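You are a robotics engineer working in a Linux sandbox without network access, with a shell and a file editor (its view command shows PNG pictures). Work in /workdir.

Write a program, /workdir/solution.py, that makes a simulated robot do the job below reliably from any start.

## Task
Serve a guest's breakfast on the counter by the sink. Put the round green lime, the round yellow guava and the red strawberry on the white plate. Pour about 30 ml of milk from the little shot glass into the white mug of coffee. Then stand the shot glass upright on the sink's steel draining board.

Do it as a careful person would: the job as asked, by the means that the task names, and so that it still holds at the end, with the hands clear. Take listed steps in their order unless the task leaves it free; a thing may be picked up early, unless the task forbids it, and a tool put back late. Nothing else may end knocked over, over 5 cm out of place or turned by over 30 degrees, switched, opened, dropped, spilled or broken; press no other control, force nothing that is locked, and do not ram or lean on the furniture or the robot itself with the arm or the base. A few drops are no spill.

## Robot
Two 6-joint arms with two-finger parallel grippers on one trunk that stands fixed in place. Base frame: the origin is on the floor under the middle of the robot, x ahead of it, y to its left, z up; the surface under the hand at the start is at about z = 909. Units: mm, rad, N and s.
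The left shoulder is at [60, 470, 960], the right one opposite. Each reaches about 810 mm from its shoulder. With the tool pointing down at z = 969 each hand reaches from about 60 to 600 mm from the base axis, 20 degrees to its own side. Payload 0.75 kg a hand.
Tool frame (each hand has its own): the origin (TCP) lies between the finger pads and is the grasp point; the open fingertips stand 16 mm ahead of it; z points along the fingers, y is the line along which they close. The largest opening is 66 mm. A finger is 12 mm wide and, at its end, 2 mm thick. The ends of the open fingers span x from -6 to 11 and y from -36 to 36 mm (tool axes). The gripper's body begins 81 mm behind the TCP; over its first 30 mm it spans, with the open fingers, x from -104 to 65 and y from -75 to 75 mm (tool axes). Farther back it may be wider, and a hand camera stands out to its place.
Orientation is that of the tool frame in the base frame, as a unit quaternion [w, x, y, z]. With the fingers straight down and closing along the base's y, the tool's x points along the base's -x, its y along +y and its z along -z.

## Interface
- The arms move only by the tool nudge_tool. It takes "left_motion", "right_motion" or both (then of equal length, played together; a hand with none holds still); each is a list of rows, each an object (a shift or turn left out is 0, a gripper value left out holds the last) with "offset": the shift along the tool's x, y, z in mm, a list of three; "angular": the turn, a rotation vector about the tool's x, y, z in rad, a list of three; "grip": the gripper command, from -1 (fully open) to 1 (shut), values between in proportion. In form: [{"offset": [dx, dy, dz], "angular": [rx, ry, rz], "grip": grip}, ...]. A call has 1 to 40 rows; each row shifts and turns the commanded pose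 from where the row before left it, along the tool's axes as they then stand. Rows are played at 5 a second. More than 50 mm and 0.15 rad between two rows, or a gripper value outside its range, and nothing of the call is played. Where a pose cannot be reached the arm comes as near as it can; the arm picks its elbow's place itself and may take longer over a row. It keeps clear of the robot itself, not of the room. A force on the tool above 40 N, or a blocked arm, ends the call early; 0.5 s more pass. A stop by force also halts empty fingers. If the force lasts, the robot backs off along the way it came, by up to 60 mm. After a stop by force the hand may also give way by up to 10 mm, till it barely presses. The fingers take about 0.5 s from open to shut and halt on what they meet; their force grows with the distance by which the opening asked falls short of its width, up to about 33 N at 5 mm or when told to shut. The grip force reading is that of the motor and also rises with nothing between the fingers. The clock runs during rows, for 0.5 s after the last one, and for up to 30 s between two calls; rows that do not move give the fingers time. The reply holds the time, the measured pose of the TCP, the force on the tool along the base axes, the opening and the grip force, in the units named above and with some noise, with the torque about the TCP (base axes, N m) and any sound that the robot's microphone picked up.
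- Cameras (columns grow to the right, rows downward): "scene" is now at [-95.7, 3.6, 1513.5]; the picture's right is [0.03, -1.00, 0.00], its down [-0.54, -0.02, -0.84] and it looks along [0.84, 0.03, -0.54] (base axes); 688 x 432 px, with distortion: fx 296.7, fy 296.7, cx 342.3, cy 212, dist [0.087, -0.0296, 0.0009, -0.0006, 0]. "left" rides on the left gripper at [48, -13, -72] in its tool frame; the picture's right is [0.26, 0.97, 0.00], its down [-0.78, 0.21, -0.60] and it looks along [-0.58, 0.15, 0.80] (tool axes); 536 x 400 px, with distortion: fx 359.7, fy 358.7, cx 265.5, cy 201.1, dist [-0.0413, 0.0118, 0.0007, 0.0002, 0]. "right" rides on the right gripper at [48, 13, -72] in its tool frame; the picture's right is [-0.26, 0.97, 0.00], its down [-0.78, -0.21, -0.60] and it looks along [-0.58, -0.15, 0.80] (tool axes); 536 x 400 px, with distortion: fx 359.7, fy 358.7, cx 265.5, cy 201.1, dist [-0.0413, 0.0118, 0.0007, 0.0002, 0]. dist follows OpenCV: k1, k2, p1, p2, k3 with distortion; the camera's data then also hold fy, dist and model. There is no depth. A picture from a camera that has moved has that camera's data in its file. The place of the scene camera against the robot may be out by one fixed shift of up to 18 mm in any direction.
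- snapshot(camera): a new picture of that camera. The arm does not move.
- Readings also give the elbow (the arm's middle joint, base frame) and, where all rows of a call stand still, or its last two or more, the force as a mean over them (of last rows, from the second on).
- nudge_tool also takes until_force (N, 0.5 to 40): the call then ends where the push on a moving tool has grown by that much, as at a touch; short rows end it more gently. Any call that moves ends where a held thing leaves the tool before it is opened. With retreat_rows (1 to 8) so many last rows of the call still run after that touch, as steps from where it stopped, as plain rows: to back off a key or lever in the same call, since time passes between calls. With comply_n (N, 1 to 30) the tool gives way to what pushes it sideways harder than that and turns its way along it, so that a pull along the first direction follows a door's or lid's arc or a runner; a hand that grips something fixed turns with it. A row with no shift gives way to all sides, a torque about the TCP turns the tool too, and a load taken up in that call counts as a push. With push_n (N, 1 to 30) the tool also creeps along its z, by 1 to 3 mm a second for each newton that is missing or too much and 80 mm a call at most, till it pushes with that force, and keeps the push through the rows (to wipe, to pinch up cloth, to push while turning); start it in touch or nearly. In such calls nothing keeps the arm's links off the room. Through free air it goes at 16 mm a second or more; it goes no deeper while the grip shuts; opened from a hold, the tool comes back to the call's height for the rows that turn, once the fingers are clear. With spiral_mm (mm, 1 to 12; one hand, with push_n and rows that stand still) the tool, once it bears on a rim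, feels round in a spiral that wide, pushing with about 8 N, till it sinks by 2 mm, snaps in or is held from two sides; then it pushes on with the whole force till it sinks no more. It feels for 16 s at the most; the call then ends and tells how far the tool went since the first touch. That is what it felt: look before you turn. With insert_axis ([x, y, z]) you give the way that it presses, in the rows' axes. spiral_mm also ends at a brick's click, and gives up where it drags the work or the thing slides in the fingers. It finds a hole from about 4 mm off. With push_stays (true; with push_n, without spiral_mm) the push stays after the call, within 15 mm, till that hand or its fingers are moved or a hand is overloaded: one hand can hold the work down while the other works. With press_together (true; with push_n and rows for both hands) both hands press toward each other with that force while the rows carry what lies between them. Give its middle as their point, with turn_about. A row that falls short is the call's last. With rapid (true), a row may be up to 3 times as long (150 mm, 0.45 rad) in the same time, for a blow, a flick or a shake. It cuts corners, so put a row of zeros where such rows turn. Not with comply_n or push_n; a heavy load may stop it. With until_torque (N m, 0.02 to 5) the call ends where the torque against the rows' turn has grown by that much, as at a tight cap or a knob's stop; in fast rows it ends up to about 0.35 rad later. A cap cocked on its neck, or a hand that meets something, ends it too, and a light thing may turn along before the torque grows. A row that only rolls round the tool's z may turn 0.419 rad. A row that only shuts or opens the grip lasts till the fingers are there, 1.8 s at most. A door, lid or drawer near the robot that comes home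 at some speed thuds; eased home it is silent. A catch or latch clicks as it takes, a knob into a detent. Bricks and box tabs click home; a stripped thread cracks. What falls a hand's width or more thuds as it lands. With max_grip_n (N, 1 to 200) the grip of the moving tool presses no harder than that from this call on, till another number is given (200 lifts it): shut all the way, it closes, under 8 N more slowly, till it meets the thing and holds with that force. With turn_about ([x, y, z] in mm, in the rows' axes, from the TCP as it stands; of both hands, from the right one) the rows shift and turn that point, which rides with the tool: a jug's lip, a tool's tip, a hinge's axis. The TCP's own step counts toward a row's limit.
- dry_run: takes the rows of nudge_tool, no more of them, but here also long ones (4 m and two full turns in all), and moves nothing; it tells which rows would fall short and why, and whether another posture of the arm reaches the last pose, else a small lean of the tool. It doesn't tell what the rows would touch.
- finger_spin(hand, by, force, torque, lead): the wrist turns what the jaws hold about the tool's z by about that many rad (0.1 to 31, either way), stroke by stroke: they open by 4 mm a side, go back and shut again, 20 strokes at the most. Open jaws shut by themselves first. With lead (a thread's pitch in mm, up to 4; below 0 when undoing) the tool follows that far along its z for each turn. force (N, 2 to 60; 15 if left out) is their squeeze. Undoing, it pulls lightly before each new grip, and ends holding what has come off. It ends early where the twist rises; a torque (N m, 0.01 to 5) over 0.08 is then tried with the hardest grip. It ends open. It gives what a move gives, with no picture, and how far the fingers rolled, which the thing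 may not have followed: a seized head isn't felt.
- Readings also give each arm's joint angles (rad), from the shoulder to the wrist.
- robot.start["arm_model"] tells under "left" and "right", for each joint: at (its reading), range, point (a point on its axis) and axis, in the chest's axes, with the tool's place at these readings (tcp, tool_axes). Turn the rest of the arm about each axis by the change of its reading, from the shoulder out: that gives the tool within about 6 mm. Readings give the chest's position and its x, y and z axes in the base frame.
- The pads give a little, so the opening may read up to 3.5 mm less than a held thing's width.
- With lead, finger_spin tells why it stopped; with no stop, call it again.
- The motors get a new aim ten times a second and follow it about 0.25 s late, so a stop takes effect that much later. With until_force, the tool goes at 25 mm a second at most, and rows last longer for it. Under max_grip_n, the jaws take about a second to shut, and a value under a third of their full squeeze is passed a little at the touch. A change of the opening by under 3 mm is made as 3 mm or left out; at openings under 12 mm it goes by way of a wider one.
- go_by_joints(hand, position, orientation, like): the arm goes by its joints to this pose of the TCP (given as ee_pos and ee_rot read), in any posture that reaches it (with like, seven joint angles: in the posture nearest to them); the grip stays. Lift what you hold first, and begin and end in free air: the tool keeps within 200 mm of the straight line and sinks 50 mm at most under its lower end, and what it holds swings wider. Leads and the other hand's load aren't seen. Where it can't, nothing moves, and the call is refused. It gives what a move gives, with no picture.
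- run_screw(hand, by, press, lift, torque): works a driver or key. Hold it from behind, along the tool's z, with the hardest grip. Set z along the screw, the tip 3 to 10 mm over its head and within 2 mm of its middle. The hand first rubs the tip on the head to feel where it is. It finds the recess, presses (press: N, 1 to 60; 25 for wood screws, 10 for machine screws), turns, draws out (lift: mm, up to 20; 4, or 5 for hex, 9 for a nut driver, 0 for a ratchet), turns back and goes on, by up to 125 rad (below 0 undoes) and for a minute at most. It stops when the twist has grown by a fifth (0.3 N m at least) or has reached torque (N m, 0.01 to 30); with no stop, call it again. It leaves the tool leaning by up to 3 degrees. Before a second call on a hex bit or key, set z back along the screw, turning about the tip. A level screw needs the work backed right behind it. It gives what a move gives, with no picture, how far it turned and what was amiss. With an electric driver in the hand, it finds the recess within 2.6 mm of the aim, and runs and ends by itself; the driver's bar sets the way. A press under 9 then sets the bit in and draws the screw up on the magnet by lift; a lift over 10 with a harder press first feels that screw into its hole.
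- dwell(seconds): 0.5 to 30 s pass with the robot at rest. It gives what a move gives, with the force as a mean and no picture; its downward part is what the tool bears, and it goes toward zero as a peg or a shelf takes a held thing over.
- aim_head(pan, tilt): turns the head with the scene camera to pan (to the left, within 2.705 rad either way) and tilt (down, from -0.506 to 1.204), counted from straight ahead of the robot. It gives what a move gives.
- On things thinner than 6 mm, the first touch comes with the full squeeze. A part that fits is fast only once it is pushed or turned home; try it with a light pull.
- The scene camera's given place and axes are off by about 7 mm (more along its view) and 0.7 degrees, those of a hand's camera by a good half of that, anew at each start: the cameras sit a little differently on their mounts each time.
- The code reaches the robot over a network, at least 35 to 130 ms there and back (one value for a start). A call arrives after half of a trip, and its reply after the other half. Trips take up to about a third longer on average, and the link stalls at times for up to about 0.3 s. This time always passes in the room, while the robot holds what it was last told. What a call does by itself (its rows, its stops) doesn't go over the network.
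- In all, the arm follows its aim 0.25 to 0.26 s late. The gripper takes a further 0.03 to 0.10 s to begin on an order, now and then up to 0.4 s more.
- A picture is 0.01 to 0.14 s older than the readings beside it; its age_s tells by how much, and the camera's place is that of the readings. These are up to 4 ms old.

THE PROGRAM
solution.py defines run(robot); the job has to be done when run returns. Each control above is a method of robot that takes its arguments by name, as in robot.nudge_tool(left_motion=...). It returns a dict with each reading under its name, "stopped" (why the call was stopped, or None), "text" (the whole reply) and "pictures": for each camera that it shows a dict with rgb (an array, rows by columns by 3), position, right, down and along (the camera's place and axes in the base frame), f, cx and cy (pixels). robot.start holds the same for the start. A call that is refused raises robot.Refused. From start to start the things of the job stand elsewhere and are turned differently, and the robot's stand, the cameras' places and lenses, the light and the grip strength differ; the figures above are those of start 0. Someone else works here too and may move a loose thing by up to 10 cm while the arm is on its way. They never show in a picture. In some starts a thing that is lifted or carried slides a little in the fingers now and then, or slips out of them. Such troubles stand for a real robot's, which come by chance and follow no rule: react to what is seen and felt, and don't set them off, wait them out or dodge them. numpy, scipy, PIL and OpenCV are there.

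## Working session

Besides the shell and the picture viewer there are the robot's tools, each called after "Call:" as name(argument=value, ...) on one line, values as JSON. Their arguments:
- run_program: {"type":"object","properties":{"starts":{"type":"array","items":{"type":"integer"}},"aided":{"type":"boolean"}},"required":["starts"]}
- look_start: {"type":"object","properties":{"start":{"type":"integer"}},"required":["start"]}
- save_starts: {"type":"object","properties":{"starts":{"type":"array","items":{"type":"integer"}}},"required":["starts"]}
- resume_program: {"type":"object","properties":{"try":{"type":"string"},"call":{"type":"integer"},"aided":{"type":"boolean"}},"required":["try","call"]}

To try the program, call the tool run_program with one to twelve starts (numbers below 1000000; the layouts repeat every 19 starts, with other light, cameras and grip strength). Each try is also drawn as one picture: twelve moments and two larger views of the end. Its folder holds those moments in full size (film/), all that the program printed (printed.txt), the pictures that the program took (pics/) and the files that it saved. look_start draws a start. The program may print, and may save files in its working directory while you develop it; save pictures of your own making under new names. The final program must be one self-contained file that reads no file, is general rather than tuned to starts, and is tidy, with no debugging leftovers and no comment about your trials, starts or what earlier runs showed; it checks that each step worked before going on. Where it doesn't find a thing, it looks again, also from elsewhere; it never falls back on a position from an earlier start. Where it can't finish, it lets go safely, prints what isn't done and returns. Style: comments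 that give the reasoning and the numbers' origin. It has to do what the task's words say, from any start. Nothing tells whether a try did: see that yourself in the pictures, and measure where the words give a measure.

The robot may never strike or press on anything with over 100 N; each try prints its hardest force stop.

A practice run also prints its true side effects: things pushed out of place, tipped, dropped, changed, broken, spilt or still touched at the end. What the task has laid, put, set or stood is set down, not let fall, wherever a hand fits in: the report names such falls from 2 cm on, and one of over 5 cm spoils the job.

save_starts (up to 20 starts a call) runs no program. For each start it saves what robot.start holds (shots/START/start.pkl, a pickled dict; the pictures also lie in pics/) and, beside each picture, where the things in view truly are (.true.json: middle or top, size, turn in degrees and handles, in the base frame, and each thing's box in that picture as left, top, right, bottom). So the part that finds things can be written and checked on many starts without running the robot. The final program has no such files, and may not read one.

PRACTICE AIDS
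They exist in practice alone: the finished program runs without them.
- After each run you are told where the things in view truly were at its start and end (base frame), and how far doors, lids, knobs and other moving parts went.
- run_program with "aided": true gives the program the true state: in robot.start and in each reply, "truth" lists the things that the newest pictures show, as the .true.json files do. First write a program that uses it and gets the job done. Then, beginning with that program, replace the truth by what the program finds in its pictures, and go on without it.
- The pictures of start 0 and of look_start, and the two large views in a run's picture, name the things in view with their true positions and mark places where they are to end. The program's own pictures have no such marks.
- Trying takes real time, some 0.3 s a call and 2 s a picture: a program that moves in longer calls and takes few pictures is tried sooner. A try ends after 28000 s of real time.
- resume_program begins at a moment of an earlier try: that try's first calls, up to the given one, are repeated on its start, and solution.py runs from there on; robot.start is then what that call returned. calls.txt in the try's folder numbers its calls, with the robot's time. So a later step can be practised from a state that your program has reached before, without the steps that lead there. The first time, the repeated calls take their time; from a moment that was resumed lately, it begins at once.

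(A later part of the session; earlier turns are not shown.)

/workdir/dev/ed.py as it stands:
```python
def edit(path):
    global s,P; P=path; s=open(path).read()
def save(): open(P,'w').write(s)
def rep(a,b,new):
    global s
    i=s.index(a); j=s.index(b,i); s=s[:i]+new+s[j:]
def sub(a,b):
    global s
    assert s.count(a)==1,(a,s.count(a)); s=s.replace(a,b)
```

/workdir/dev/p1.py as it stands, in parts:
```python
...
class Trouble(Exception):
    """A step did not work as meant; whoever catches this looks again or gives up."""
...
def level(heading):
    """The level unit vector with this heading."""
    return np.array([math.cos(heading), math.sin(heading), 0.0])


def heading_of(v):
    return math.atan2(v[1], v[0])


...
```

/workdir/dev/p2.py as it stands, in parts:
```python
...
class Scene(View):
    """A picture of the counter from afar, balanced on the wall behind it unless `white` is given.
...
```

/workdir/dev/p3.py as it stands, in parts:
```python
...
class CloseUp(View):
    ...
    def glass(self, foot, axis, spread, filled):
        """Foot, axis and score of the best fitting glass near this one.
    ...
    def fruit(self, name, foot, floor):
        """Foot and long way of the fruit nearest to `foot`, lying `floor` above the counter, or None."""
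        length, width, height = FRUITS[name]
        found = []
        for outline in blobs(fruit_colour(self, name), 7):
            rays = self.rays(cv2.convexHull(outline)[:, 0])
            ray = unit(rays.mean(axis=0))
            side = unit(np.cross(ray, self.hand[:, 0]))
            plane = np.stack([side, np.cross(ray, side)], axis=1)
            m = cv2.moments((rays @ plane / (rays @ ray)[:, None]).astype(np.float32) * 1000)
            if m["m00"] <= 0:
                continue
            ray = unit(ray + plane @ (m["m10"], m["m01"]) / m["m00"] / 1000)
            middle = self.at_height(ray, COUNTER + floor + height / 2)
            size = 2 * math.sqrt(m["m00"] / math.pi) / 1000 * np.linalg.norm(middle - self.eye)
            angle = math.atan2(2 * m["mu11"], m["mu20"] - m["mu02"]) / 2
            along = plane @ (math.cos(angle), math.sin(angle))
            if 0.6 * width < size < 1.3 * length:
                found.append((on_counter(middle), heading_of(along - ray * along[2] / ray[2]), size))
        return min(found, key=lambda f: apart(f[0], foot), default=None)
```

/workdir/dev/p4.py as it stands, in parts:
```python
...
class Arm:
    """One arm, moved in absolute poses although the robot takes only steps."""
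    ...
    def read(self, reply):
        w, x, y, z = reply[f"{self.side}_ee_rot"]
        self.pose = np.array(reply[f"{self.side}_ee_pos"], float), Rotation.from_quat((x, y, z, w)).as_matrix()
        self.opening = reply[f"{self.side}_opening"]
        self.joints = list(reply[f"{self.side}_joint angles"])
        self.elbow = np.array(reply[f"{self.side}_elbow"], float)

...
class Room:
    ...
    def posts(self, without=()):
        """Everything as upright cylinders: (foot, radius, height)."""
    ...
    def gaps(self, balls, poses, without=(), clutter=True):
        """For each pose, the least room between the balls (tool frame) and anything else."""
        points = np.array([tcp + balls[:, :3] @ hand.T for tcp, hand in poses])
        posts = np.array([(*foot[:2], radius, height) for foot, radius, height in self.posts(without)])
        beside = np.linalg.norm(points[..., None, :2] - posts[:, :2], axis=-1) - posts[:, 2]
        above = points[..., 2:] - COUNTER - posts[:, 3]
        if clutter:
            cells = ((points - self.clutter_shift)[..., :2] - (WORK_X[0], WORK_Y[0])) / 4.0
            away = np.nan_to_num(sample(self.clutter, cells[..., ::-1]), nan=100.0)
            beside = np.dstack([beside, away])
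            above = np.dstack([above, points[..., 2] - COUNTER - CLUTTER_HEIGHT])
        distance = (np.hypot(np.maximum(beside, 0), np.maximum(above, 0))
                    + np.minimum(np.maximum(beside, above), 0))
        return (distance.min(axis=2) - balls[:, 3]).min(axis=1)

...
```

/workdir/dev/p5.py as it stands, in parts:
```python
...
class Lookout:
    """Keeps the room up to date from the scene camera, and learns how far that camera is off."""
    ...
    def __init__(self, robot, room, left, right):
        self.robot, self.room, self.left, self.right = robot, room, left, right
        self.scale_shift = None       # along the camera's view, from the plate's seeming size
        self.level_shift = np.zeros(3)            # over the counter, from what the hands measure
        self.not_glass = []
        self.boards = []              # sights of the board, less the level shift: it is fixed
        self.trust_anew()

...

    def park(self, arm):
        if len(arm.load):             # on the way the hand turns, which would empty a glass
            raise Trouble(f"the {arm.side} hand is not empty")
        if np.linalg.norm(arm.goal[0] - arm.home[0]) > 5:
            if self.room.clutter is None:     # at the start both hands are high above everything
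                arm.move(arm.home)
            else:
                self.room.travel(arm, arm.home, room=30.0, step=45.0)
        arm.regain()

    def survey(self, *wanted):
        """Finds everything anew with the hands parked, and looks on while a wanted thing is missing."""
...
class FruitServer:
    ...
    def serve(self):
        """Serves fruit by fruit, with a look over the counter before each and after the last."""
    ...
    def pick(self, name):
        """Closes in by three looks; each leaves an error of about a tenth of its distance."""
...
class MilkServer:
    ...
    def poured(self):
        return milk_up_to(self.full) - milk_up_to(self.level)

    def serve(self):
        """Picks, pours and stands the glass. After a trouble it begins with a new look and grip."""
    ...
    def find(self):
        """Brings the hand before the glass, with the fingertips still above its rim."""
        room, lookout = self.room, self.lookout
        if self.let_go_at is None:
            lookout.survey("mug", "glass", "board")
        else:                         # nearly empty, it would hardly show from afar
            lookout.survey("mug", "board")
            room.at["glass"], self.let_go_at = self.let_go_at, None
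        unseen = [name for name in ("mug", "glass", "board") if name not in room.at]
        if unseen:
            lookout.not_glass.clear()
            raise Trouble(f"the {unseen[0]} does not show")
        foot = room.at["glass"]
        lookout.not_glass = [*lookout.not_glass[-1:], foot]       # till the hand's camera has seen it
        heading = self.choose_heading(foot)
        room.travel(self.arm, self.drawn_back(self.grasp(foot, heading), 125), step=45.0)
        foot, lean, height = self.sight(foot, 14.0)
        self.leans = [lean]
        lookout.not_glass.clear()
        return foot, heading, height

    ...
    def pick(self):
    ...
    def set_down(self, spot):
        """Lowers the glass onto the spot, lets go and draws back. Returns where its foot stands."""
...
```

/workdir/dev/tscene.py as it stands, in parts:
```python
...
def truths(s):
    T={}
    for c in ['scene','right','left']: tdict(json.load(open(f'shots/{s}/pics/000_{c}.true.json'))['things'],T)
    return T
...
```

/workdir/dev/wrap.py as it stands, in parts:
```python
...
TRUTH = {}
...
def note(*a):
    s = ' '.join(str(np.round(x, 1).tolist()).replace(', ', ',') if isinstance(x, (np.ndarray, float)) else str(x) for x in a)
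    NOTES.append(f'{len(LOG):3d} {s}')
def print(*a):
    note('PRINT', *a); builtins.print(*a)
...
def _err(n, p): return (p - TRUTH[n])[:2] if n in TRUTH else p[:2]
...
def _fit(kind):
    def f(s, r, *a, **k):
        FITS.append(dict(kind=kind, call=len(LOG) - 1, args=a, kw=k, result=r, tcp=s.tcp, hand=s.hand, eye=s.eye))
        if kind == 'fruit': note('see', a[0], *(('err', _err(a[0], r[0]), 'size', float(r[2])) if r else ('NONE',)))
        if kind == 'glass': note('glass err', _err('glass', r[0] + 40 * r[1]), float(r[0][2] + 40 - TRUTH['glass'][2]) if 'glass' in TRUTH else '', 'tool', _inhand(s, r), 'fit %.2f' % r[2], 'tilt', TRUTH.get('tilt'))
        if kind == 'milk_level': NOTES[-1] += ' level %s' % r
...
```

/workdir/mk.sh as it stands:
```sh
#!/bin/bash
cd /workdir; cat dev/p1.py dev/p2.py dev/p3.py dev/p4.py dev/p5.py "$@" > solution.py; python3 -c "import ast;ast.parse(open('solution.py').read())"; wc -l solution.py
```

View /workdir/pics/a.png

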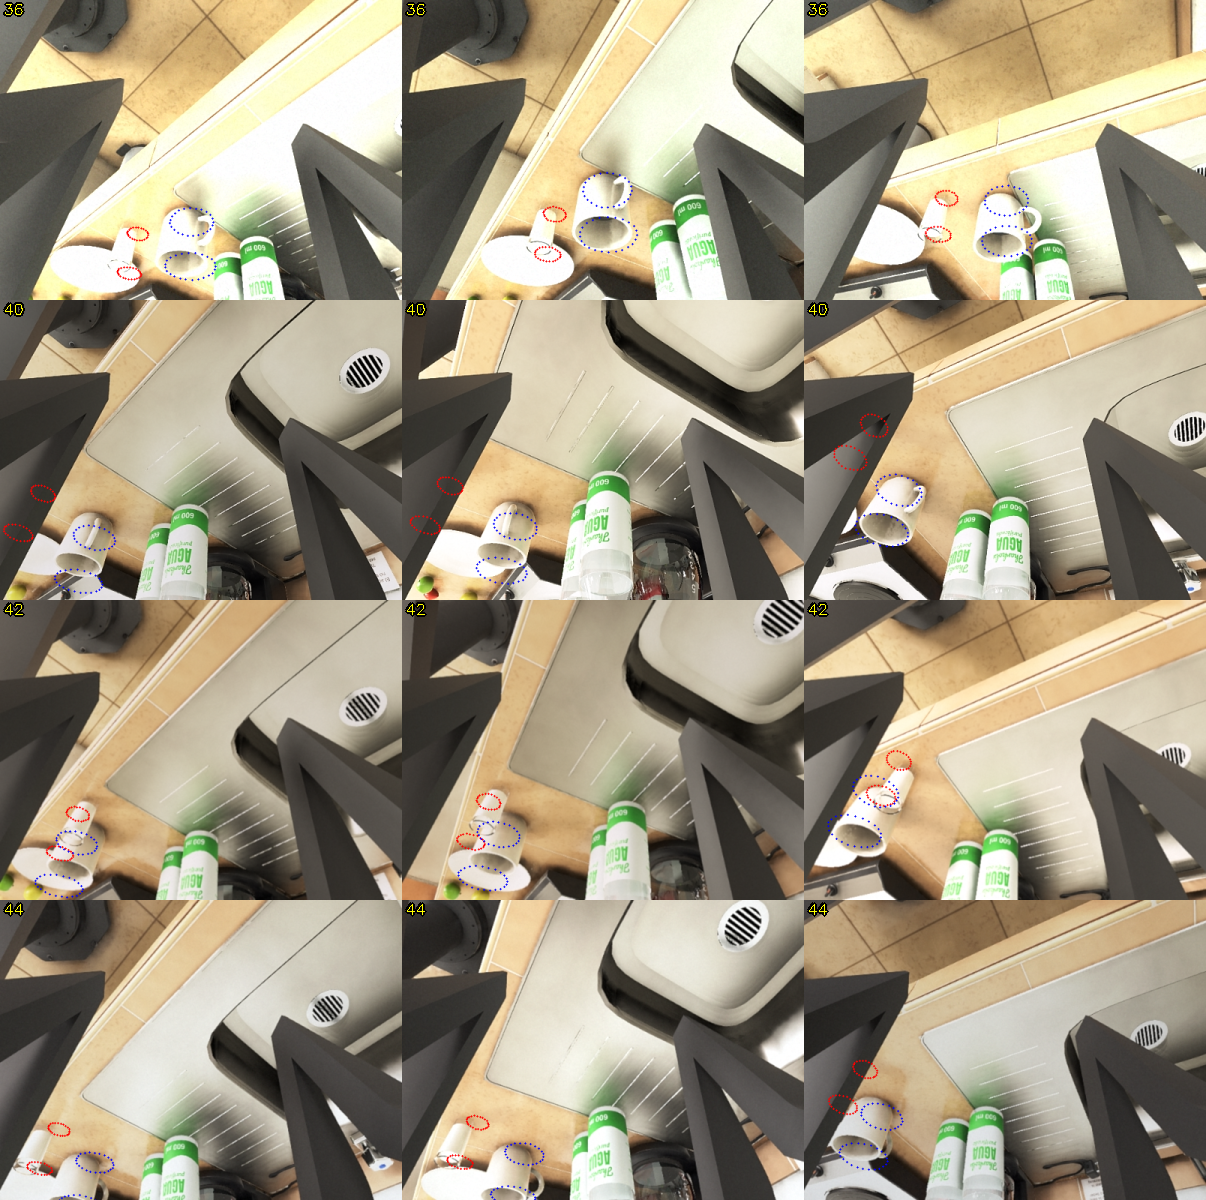

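```bash
cd /workdir && cat dev/tscene.py | head -40; cat dev/tmargin.py | head -50; cat dev/x_move.py; cat dev/x_milk.py
```

```text
import json,pickle,sys,time,glob
exec(open('dev/p1.py').read()+open('dev/p2.py').read())
NAMES={'side plate':'plate','coffee mug':'mug','shot glass':'glass','draining board':'board'}
def tdict(things,T=None):
    T={} if T is None else T
    for t in things:
        if t['name']=='side plate' and 'top' not in t: continue
        n=NAMES.get(t['name'],t['name']); 
        if 'centre' not in t and 'top' not in t: continue
        T[n]=np.array(t.get('centre',t.get('top')))
        if 'yaw' in t: T[n+'_yaw']=t['yaw']
        if n=='mug': T[n]-=19*level(math.radians(t['yaw']))
    return T
def truths(s):
    T={}
    for c in ['scene','right','left']: tdict(json.load(open(f'shots/{s}/pics/000_{c}.true.json'))['things'],T)
    return T
if __name__=='__main__':
  for s in (map(int,sys.argv[1:]) if len(sys.argv)>1 else range(19)):
    d=pickle.load(open(f'shots/{s}/start.pkl','rb'));t0=time.time();S=Scene(d['pictures']['scene']);T=truths(s)
    pl=S.things()['plate']; r=S.plate_rim(pl)[1]; sh=(pl+PLATE_HEIGHT*UP-S.eye)*(1-PLATE_SEEMS/r); sh=sh[2]*np.array([-0.8,0,1])
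    S=Scene(d['pictures']['scene'],sh); F=S.things(); B=S.bottles()
    E={k:(v-T[k])[:2] for k,v in F.items()}; m=np.mean(list(E.values()),0)
    bt=[T['board']+o for o in((95,-88,0),(102,-163,0))]
    print(s,m.round(),*[f'{k[:5]}{(v-m).round().astype(int).tolist()}' for k,v in E.items()],'bot',[min((((b-t)[:2]-m).round().astype(int).tolist() for t in bt),key=np.linalg.norm) for b in B])
# margins of every detector inside the real pipeline
exec(open('dev/rv.py').read()); import inspect
D=pickle.load(open('sceneset.pkl','rb')); REC={}
_bog=best_on_grid
def best_on_grid(score,xr,yr,step):
    REC[inspect.stack()[1].function]=(score,xr,yr,step); return _bog(score,xr,yr,step)
def margin(rec,t,near=45):
    score,xr,yr,step=rec; xs,ys=np.meshgrid(np.arange(*xr,step),np.arange(*yr,step)); sp=np.stack([xs.ravel(),ys.ravel(),np.full(xs.size,COUNTER)],1)
    sc=np.concatenate([score(p) for p in np.array_split(sp,len(sp)//4000+1)]); d=np.linalg.norm(sp[:,:2]-t[:2],axis=1)
    i=np.argmax(np.where(d<near,sc,-9)); j=np.argmax(np.where(d>near+25,sc,-9))
    fine=lambda k:_bog(score,*[(c-step,c+step) for c in sp[k,:2]],step/3)
    (a,sa),(b,sb)=fine(i),fine(j); return sa,sb,a,b
def one(d):
    name,P,T,hid,sh=d; S=Scene(P,sh,hid); REC.clear(); out=[]; F={}; T={k:v for k,v in T.items() if k!='glass' or apart(v,T['board'])>60}
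    if name[-1]=='r': S.plate(round_about(T['plate']))
    elif name[-1]=='l': S.mug(round_about(T['mug']),on_counter(T['plate']))
    else:
        F=S.things(); m=np.median([(F[k]-T[k])[:2] for k in F if k in T],axis=0)
        for k in ('mug','plate','glass','board',*FRUITS):
            if k in T and (k not in F or np.linalg.norm((F[k]-T[k])[:2]-m)>(14 if k!='board' else 20)): print('MISS',name,k,None if k not in F else ((F[k]-T[k])[:2]-m).round(),flush=True)
    for what in ('mug','plate','glass','board'):
        if what not in REC or what not in T: continue
        t=T[what]-((*BOARD_FROM_CORNER,0) if what=='board' else 0)
        sa,sb,a,b=margin(REC[what],t); out.append((what,sa-sb,name,sa,sb,(a-t)[:2].round(),b[:2].round()))
    return out
SH={}; E=[]
for n,P,T,h in D:
    k=n.split(':')[0]
    if k not in SH:
        S=Scene(P); SH[k]=np.clip((S.eye[2]-COUNTER-PLATE_HEIGHT)*(1-PLATE_SEEMS/S.plate_rim(S.plate(round_about(T['plate'])))[1]),-35,35)*np.array([.8,0,-1])
    if len(sys.argv)<2 or n in sys.argv[1:]: E.append((n,P,T,h,SH[k]))
import multiprocessing as mp; cv2.setNumThreads(0)
with mp.Pool(2) as p: A=sum(p.map(one,E),[])
for what in ('mug','plate','glass','board'):
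  R=sorted([r[1:] for r in A if r[0]==what],key=lambda r:r[0]); print('--',what)
  for r in R[:5]: print('%.2f %s true %.2f false %.2f'%r[:4],r[4],'at',r[5])
  for k,f in(('parked',lambda n:n[-1] not in'lr'),('hand',lambda n:n[-1] in'lr')):
    Q=[r for r in R if f(r[1])]
    if Q: print(k,len(Q),'true',np.percentile([r[2] for r in Q],[0,2,10,50]).round(2),min(Q,key=lambda r:r[2])[1],'false',np.percentile([r[3] for r in Q],[50,90,98,100]).round(2),max(Q,key=lambda r:r[3])[1],'err',np.mean([r[4] for r in Q],0).round(1),np.std([r[4] for r in Q],0).round(1))

# ===== emulated mover: the survey reports a thing where it "was" =====
_rng = None; _left = ['lime', 'plate', 'strawberry', 'glass', 'mug']
def _fake(room, name):
    r = {'mug': 45, 'glass': 20, 'plate': 95}.get(name, 22); b = room.at['board']
    for _ in range(500):
        p = room.at[name] + _rng.uniform(50, 100) * level(_rng.uniform(0, 7))
        hot = p[0] + r > b[0] + 55 and b[1] - 800 - r < p[1] < b[1] - 355 + r
        if p[0] - r > b[0] - 165 and not hot and p[0] < b[0] + 100 and all(apart(p, f) > r + rr + 10 for f, rr, h in room.posts([name])):
            note('FAKE', name, p - room.at[name]); room.at[name] = p; return
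_pick = FruitServer.pick
def _p(s, name):
    global _rng
    _rng = _rng or np.random.default_rng(int(abs(s.room.at['plate'][0]) * 100))
    if name in _left: _left.remove(name); _fake(s.room, name)
    elif name == 'guava' and 'plate' in _left:
        _left.remove('plate'); _fake(s.room, 'plate')
        if 'lime' in s.room.at: pass
    _pick(s, name)
FruitServer.pick = _p
_survey = Lookout.survey
def _s(s, *wanted):
    _survey(s, *wanted)
    if 'mug' in wanted:
        for n in ('glass', 'mug'):
            if n in _left: _left.remove(n); _fake(s.room, n); break
Lookout.survey = _s

def _run(robot):
    start = dict(robot._r.dwell(seconds=0.5))
    start["pictures"] = {s: robot._r.snapshot(camera=s)["pictures"][s] for s in ("left", "right")}
    robot.start = start
    room = Room()
    left, right = Arm(robot, "left"), Arm(robot, "right")
    lookout = Lookout(robot, room, left, right)
    milk = MilkServer(left, room, lookout)
    milk.serve()
    print(milk.poured(), milk.stands)
```

```bash
cd /workdir && cat dev/tsim.py; cat tab.py
```

```text
# planning only: the whole sequence of moves on every layout, with things moved at random
exec(open('dev/rv.py').read()); rng=np.random.default_rng(int(sys.argv[1])); MOVE=float(sys.argv[2])
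class Fake:
    class Refused(Exception): pass
    def __init__(s,d): s.start=d
def fake_move(s,*poses,step=30,swing=.12):
    P=between([s.goal,*poses],15,.15); st=strain(s.side,P); short=max(np.linalg.norm(t-WRIST_TO_TCP*h[:,2]-s.shoulder) for t,h in P)-UPPER_ARM-FOREARM
    if st>.16: OUT.append('%s strain %.2f short %.0f'%(TAG,st,short))
    s.goal=s.pose=poses[-1]
Arm.move=fake_move
for s in range(19):
    d=pickle.load(open(f'shots/{s}/start.pkl','rb')); R=Fake(d); room=Room(); L,Rt=Arm(R,'left'),Arm(R,'right'); T=truths(s); OUT=[]
    S=Scene(d['pictures']['scene']); F=S.things(); sh=np.mean([on_counter(T[k])-F[k] for k in F],0); S=Scene(d['pictures']['scene'],sh); F=S.things()
    room.at={k:on_counter(T[k]) for k in F}; room.bottles=[on_counter(T['board'])+o for o in((95,-88,0),(102,-163,0))]; room.handle=S.handle(F['mug'])
    room.clutter=S.clutter([(F['plate'],PLATE_RADIUS+3,PLATE_HEIGHT)]+[(F[n],FRUITS[n][0]/2+2,FRUITS[n][2]) for n in FRUITS])
    mv=''
    while MOVE:
        k=rng.choice(['mug','glass','plate',*FRUITS]); p=room.at[k]+MOVE*rng.uniform(.5,1)*level(rng.uniform(0,7)); r={'mug':40,'glass':20,'plate':95}.get(k,22); b=on_counter(T['board'])
        hot=p[0]+r>b[0]+55 and b[1]-800-r<p[1]<b[1]-355+r
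        if p[0]-r>b[0]-165 and not hot and p[0]<b[0]+100 and all(apart(p,f)>r+rr+10 for f,rr,h in room.posts([k])): mv=f'{k} {(p-room.at[k])[:2].round()}'; room.at[k]=p; break
    L.goal=L.pose=L.home; Rt.goal=Rt.pose=Rt.home; fs=FruitServer(Rt,room,None)
    for n in FRUITS:
      try:
        TAG=n+' pick'; Rt.opening=66; h=fs.choose_grasp(n); room.travel(Rt,shifted(fs.grasp(n,h),h@fs.FAR)); h=fs.choose_grasp(n,math.radians(T[n+'_yaw'])); room.travel(Rt,shifted(fs.grasp(n,h),h@fs.NEAR),room=8.)
        p=fs.grasp(n,h); Rt.move(p); g=room.gaps(hand_balls(66),[p],[n])[0]
        if g<4: OUT.append('%s gap %.0f'%(n,g))
        half=FRUITS[n][2]/2; Rt.load=np.array([[*((on_counter(room.at.pop(n),half)-p[0])@h),half]]); Rt.opening=FRUITS[n][1]-3
        TAG=n+' place'; Rt.move(shifted(p,fs.CARRY*UP)); spot,h=fs.choose_place(n); room.travel(Rt,fs.held_over(spot,h,fs.CARRY),room=10.); Rt.move(fs.held_over(spot,h,11)); room.at[n]=spot; Rt.load=Rt.load[:0]
        Rt.move(shifted(Rt.goal,-55*h[:,2])); Rt.opening=66; room.travel(Rt,Rt.home,room=30.)
      except Trouble as t: OUT.append(TAG+' TROUBLE'); Rt.goal=Rt.home; Rt.load=Rt.load[:0]
    try:
        TAG='glass pick'; m=MilkServer(L,room,None); g=room.at['glass']; hd=m.choose_heading(g); p=m.grasp(g,hd); room.travel(L,m.drawn_back(p,125)); L.move(p)
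        gp=room.gaps(hand_balls(66),[m.drawn_back(p,b) for b in(0,25,50,75)],['glass'],False).min()
        if gp<10: OUT.append('glass gap %.0f'%gp)
        del room.at['glass']; L.opening=34; m.note_hold(g,UP); L.move(shifted(p,25*UP)); TAG='hover'; m.style=m.choose_style(); room.travel(L,m.over_mug(),room=15.)
        TAG='tip'; ps=[m.tilted(m.style,t) for t in np.radians(range(0,81,5))]; L.move(*ps); gp=room.gaps(L.balls(),ps,['mug'],False).min()
        if gp<15: OUT.append('tip gap %.0f'%gp)
        L.goal=m.over_mug()
        for TAG,spot in(('back',g),('stand',m.choose_spot())):
            L.goal=m.over_mug(); hd=m.choose_heading(spot)
            for h in(m.foot_height(),m.SLIDE): room.travel(L,m.upright(spot,h,hd),room=15.)
            L.move(m.upright(spot,0,hd))
        room.at['glass']=spot; L.load=L.load[:0]; L.opening=66; L.move(m.drawn_back(L.goal,80)); TAG='park'; room.travel(L,L.home,room=30.)
    except Trouble as t: OUT.append(TAG+' TROUBLE')
    if OUT: print(s,mv,OUT)
import json,pickle,numpy as np
for s in range(19):
    d=pickle.load(open(f'shots/{s}/start.pkl','rb'))
    T={}
    for c in ['scene','right','left']:
        for t in json.load(open(f'shots/{s}/pics/000_{c}.true.json'))['things']:
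            k=t['name']+('_top' if 'top' in t else '')
            if k in('lid','water bottle'): k+=str(t['centre'])
            T.setdefault(k,t)
    print('==',s,d['left_ee_pos'],d['right_ee_pos'],d['head pan, tilt'],d['pictures']['scene']['position'],d['pictures']['scene']['f'],d['pictures']['left']['f'],d['chest position'])
    for k,t in sorted(T.items()):
        if 'dial' in k or k.startswith('lid'): continue
        print('   ',k,t.get('centre',t.get('top')),t.get('size'),t.get('yaw'),t.get('handles',''))
```

```bash
cd /workdir && cat > /tmp/l.py <<'EOF'
exec(open('dev/rv.py').read())
for s in range(19):
    T=truths(s); b=T['board']
    print(s,'board',b[:2].round(),'mug',(T['mug']-b)[:2].round(),'glass',(T['glass']-b)[:2].round(),'plate',(T['plate']-b)[:2].round(),'g-m',(T['glass']-T['mug'])[:2].round(), 'yaw',T['mug_yaw'])
EOF
python3 /tmp/l.py
```

```text
0 board [460. 285.] mug [  27. -264.] glass [ -34. -127.] plate [ -70. -435.] g-m [-61. 137.] yaw -170.0
1 board [410. 285.] mug [ -41. -256.] glass [  -5. -135.] plate [ -70. -435.] g-m [ 36. 121.] yaw 29.0
2 board [460. 285.] mug [ -12. -253.] glass [-140. -201.] plate [ -70. -435.] g-m [-128.   52.] yaw 104.0
3 board [410. 335.] mug [   5. -252.] glass [-125. -157.] plate [ -87. -459.] g-m [-130.   95.] yaw 104.0
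4 board [510. 235.] mug [ -81. -242.] glass [-121. -158.] plate [ -70. -435.] g-m [-40.  84.] yaw -81.0
5 board [410. 235.] mug [ -49. -246.] glass [ -49. -151.] plate [ -70. -435.] g-m [-0. 95.] yaw -22.0
6 board [510. 235.] mug [ -18. -282.] glass [-127. -225.] plate [ -70. -435.] g-m [-109.   57.] yaw 1.0
7 board [460. 335.] mug [ -94. -224.] glass [ -40. -127.] plate [ -70. -435.] g-m [54. 97.] yaw -64.0
8 board [610. 335.] mug [ -62. -283.] glass [ -16. -171.] plate [ -77. -447.] g-m [ 46. 112.] yaw 6.0
9 board [460. 285.] mug [ -22. -235.] glass [ -72. -126.] plate [ -83. -400.] g-m [-50. 109.] yaw 0.0
10 board [510. 335.] mug [ -83. -237.] glass [ -53. -128.] plate [ -85. -426.] g-m [ 30. 109.] yaw -18.0
11 board [460. 235.] mug [ -39. -246.] glass [-123. -131.] plate [ -77. -467.] g-m [-84. 116.] yaw 150.0
12 board [460. 235.] mug [ -10. -253.] glass [-130. -200.] plate [ -70. -435.] g-m [-120.   53.] yaw 72.0
13 board [610. 335.] mug [ -50. -246.] glass [ -32. -150.] plate [ -70. -435.] g-m [18. 96.] yaw -156.0
14 board [610. 335.] mug [-113. -219.] glass [   4. -156.] plate [ -91. -431.] g-m [117.  63.] yaw -110.0
15 board [460. 285.] mug [ -23. -156.] glass [-111. -212.] plate [-103. -351.] g-m [-88. -56.] yaw -96.0
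16 board [610. 335.] mug [ -93. -262.] glass [ -22. -135.] plate [ -70. -435.] g-m [ 71. 127.] yaw 69.0
17 board [610. 335.] mug [ -55. -139.] glass [-110. -235.] plate [ -79. -395.] g-m [-55. -96.] yaw 92.0
18 board [410. 235.] mug [ -11. -254.] glass [ -57. -142.] plate [ -83. -445.] g-m [-46. 112.] yaw -153.0
```

```bash
cd /workdir && rm -rf dev_old5 && cp -r dev dev_old5 && cat > /tmp/e.py <<'EOF'
exec(open('dev/ed.py').read())
edit('dev/p5.py')
rep('''        room, lookout = self.room, self.lookout
        if self.let_go_at is None:''','''        foot = room.at["glass"]
        lookout.not_glass = [''','''        room, lookout = self.room, self.lookout
        lookout.survey("mug", "board", *(["glass"] if self.let_go_at is None else []))
        for name in ("mug", "board"):
            if name not in room.at:
                raise Trouble(f"the {name} does not show")
        if self.let_go_at is not None:            # nearly empty, it would hardly show from afar
            room.at["glass"], self.let_go_at = self.let_go_at, None
        elif "glass" not in room.at:              # the hand's camera looks behind the mug for it
            room.at["glass"] = lookout.hidden_by(room.at["mug"])
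            lookout.not_glass.clear()
''')
sub('''        self.not_glass = []
''','''        self.eye = robot.start["pictures"]["scene"]["position"]
        self.not_glass = []           # spots that a closer look has ruled out
''')
sub('''    def park(self, arm):''','''    def hidden_by(self, mug):
        """The middle of the stretch, 60 to 110 mm behind the mug's axis, where it hides the glass."""
        return mug + 85 * level(heading_of(mug - self.eye))

    def park(self, arm):''')
save()
edit('dev/p4.py')
sub('''        posts = np.array([(*foot[:2], radius, height) for foot, radius, height in self.posts(without)])
''','''        posts = np.reshape([(*foot[:2], *size) for foot, *size in self.posts(without)], (-1, 4))
''')
sub('''(distance.min(axis=2) - balls''','''(distance.min(axis=2, initial=500.0) - balls''')
save()
edit('dev/p3.py')
sub('''ray[2]), size))''','''ray[2])))''')
save()
edit('dev/wrap.py')
sub(''', 'size', float(r[2]))''',''')''')
save()
EOF
python3 /tmp/e.py; awk 'length>108{print FILENAME":"FNR": "length": "$0}' dev/p[1-5].py; awk 'length>100' dev/p[1-5].py | wc -l
cat > dev/x_behind.py <<'EOF'

def _run(robot):
    room = Room()
    left, right = Arm(robot, "left"), Arm(robot, "right")
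    lookout = Lookout(robot, room, left, right)
    milk = MilkServer(left, room, lookout)
    milk.pick()
    mug = room.at["mug"]
    milk.set_down(mug + 78 * level(heading_of(mug - lookout.eye)))
    note('PLACED', TRUTH['glass'] - TRUTH['mug'])
    things = Scene.things
    def blind(s, *a):
        f = things(s, *a); g = f.pop('glass', None)
        note('scene glass', None if g is None else _err('glass', g)); return f
    Scene.things = blind
    MILK.clear()
    milk = MilkServer(left, room, lookout)
    milk.serve()
    print(milk.poured(), milk.stands)
EOF
./mk.sh dev/wrap.py dev/x_behind.py
```

```text
dev/p2.py:96: 119:                 ring = middle + 0.8 * length * (arc(1, 0)[:, :1] * side + arc(1, 0)[:, 1:2] * np.cross(mean_ray, side))
dev/p2.py:224: 121:                 sample(image, self.project(spots[:, None] + outer)) - sample(image, self.project(spots[:, None] + inner))
dev/p3.py:21: 109:         trials = np.vstack([parents, children + rng.multivariate_normal(0 * spread, scatter, len(children))])
dev/p3.py:145: 109:         best, value = best_fit(lambda trials, reach: self.glass_score(*poses(trials), reach, filled), spread)
dev/p4.py:29: 109:     return SHOULDERS[side] + UPPER_ARM * upper[:, 2] + FOREARM * fore[:, 2] + WRIST_TO_TCP * hand[:, 2], hand
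dev/p4.py:63: 112:     balls += [(56, 13, -80, 15), (56, -13, -80, 15), (-82, 0, -105, 30), (-50, 0, -112, 22)]   # camera, bracket
dev/p4.py:84: 111:         self.pose = np.array(reply[f"{self.side}_ee_pos"], float), Rotation.from_quat((x, y, z, w)).as_matrix()
dev/p4.py:253: 109:             first, halfway, last = [shifted(pose, (top - pose[0][2]) * UP) for pose in (start, middle, goal)]
dev/p5.py:41: 110:             too_high = (scene.eye[2] - COUNTER - PLATE_HEIGHT) * (1 - PLATE_SEEMS / scene.plate_rim(plate)[1])
dev/p5.py:664: 109:         return min((self.room.at["board"] + (x, y, 0) for x in (0, -40, 40) for y in (0, -25, 25)), key=cost)
82
1729 solution.py
```

Call:
run_program(starts=[7,4,10], aided=true)

```text
start 7: the program ran to its end; ended at 131 s after 104 calls; force stops 0; side effects: none; picture: runs/036_start7/film.png
truly, at the start (base frame, mm): strawberry middle [360.0, -437.0, 937.0], turned 15.0 degrees; side plate top [390.0, -100.0, 931.0], turned -90.0 degrees; guava middle [382.0, -342.0, 946.0], turned -14.0 degrees; lime middle [387.0, -244.0, 944.0], turned -153.0 degrees; shot glass middle [420.0, 208.0, 963.0], turned -85.0 degrees; coffee mug middle [374.0, 94.0, 967.0], turned -64.0 degrees; draining board top [460.0, 335.0, 923.0], turned -90.0 degrees; sponge middle [400.0, -590.0, 939.0]; large plate dial middle [522.0, -365.0, 974.0], turned to 0.0 degrees (shut 0.0, open 240.0); hot plate plug middle [530.0, -546.0, 940.0], turned 104.0 degrees; lid middle [555.0, 247.0, 1158.0], turned -115.0 degrees; water bottle middle [555.0, 247.0, 1043.0], turned -115.0 degrees; lid middle [562.0, 172.0, 1158.0], turned -85.0 degrees; water bottle middle [562.0, 172.0, 1043.0], turned -85.0 degrees; small plate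 dial middle [522.0, -155.0, 974.0], turned to 0.0 degrees (shut 0.0, open 240.0); side plate middle [390.0, -100.0, 935.0], turned -90.0 degrees
truly, at the end (base frame, mm): strawberry middle [360.0, -437.0, 937.0], turned 15.0 degrees; side plate top [390.0, -100.0, 931.0], turned -90.0 degrees; guava middle [382.0, -342.0, 946.0], turned -14.0 degrees; lime middle [387.0, -244.0, 944.0], turned -153.0 degrees; shot glass middle [472.0, 332.0, 963.0], turned -67.0 degrees; coffee mug middle [366.0, 88.0, 967.0], turned -63.0 degrees; draining board top [460.0, 335.0, 923.0], turned -90.0 degrees; water bottle middle [553.0, 248.0, 1043.0], turned -117.0 degrees; lid middle [553.0, 248.0, 1158.0], turned -117.0 degrees; water bottle middle [562.0, 172.0, 1043.0], turned -85.0 degrees; sponge middle [400.0, -590.0, 939.0]; lid middle [562.0, 172.0, 1158.0], turned -85.0 degrees; large plate dial middle [522.0, -365.0, 974.0], turned to 0.0 degrees (shut 0.0, open 240.0); hot plate plug middle [530.0, -546.0, 940.0], turned 104.0 degrees; coffee jug middle [707.0, 149.0, 1013.0], turned -128.0 degrees; tap spout middle [737.0, 596.0, 1097.0], turned to 0.0 degrees (shut -60.0, open 45.0)
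truly, parts that move: large plate dial turns from 0 (shut) to 240 (open) degrees: 0 at the start, 0 to 0 on the way, 0 at the end; small plate dial turns from 0 (shut) to 240 (open) degrees: 0 at the start, 0 to 0 on the way, 0 at the end; coffee maker lid turns from 0 (shut) to 88 (open) degrees: -0 at the start, -0 to -0 on the way, -0 at the end; tap spout turns from -60 (shut) to 45 (open) degrees: 0 at the start, 0 to 0 on the way, 0 at the end
Trying again with the glass: it is not where it was.
Trying again with the glass: it is not where it was.
28.24147116701159 True

start 4: the program ran to its end; ended at 119 s after 93 calls; force stops 0; side effects: none; picture: runs/036_start4/film.png
truly, at the start (base frame, mm): strawberry middle [362.0, -557.0, 937.0], turned -91.0 degrees; side plate top [440.0, -200.0, 931.0], turned -90.0 degrees; guava middle [451.0, -359.0, 946.0], turned 97.0 degrees; lime middle [375.0, -372.0, 944.0], turned 173.0 degrees; shot glass middle [389.0, 77.0, 963.0], turned -12.0 degrees; coffee mug middle [432.0, -26.0, 967.0], turned -81.0 degrees; draining board top [510.0, 235.0, 923.0], turned -90.0 degrees; side plate middle [440.0, -200.0, 935.0], turned -90.0 degrees; small plate dial middle [572.0, -255.0, 974.0], turned to 0.0 degrees (shut 0.0, open 240.0); lid middle [605.0, 147.0, 1158.0], turned -115.0 degrees
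truly, at the end (base frame, mm): strawberry middle [362.0, -557.0, 937.0], turned -91.0 degrees; side plate top [440.0, -200.0, 931.0], turned -90.0 degrees; guava middle [451.0, -359.0, 946.0], turned 97.0 degrees; lime middle [375.0, -372.0, 944.0], turned 173.0 degrees; shot glass middle [514.0, 240.0, 963.0], turned -1.0 degrees; coffee mug middle [410.0, -40.0, 967.0], turned -84.0 degrees; draining board top [510.0, 235.0, 923.0], turned -90.0 degrees; water bottle middle [605.0, 147.0, 1043.0], turned -115.0 degrees; lid middle [605.0, 147.0, 1158.0], turned -115.0 degrees; water bottle middle [612.0, 72.0, 1043.0], turned -85.0 degrees; lid middle [612.0, 72.0, 1158.0], turned -85.0 degrees; large plate dial middle [572.0, -465.0, 974.0], turned to 0.0 degrees (shut 0.0, open 240.0); sponge middle [450.0, -690.0, 939.0]; side plate middle [440.0, -200.0, 935.0], turned -90.0 degrees; coffee jug middle [757.0, 49.0, 1013.0], turned -128.0 degrees; small plate dial middle [572.0, -255.0, 974.0], turned to 0.0 degrees (shut 0.0, open 240.0)
truly, parts that move: small plate dial turns from 0 (shut) to 240 (open) degrees: 0 at the start, 0 to 0 on the way, 0 at the end; large plate dial turns from 0 (shut) to 240 (open) degrees: 0 at the start, 0 to 0 on the way, 0 at the end; coffee maker lid turns from 0 (shut) to 88 (open) degrees: -0 at the start, -0 to -0 on the way, -0 at the end
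30.774182708868096 True

start 10: the program ran to its end; ended at 97 s after 74 calls; force stops 0; side effects: none; picture: runs/036_start10/film.png
truly, at the start (base frame, mm): strawberry middle [457.0, -371.0, 937.0], turned 129.0 degrees; side plate top [425.0, -91.0, 931.0], turned 6.0 degrees; guava middle [504.0, -247.0, 946.0], turned 79.0 degrees; lime middle [430.0, -230.0, 944.0], turned 1.0 degrees; shot glass middle [457.0, 207.0, 963.0], turned -141.0 degrees; coffee mug middle [445.0, 92.0, 967.0], turned -18.0 degrees; draining board top [510.0, 335.0, 923.0], turned -90.0 degrees; sponge middle [450.0, -590.0, 939.0]; large plate dial middle [572.0, -365.0, 974.0], turned to 0.0 degrees (shut 0.0, open 240.0); hot plate plug middle [580.0, -546.0, 940.0], turned 104.0 degrees; lid middle [605.0, 247.0, 1158.0], turned -115.0 degrees; water bottle middle [605.0, 247.0, 1043.0], turned -115.0 degrees; lid middle [612.0, 172.0, 1158.0], turned -85.0 degrees
truly, at the end (base frame, mm): strawberry middle [457.0, -371.0, 937.0], turned 129.0 degrees; side plate top [425.0, -91.0, 931.0], turned 6.0 degrees; guava middle [504.0, -247.0, 946.0], turned 79.0 degrees; lime middle [430.0, -230.0, 944.0], turned 1.0 degrees; shot glass middle [516.0, 336.0, 963.0], turned -133.0 degrees; coffee mug middle [433.0, 89.0, 967.0], turned -16.0 degrees; draining board top [510.0, 335.0, 923.0], turned -90.0 degrees; water bottle middle [605.0, 247.0, 1043.0], turned -115.0 degrees; lid middle [605.0, 247.0, 1158.0], turned -115.0 degrees; water bottle middle [612.0, 172.0, 1043.0], turned -85.0 degrees; sponge middle [450.0, -590.0, 939.0]; lid middle [612.0, 172.0, 1158.0], turned -85.0 degrees; large plate dial middle [572.0, -365.0, 974.0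], turned to 0.0 degrees (shut 0.0, open 240.0); hot plate plug middle [580.0, -546.0, 940.0], turned 104.0 degrees; coffee jug middle [757.0, 149.0, 1013.0], turned -128.0 degrees; tap spout middle [787.0, 596.0, 1097.0], turned to 0.0 degrees (shut -60.0, open 45.0)
truly, parts that move: large plate dial turns from 0 (shut) to 240 (open) degrees: 0 at the start, 0 to 0 on the way, 0 at the end; small plate dial turns from 0 (shut) to 240 (open) degrees: 0 at the start, 0 to 0 on the way, 0 at the end; coffee maker lid turns from 0 (shut) to 88 (open) degrees: -0 at the start, -0 to -0 on the way, -0 at the end; tap spout turns from -60 (shut) to 45 (open) degrees: 0 at the start, 0 to 0 on the way, 0 at the end
27.106577935057757 True
```

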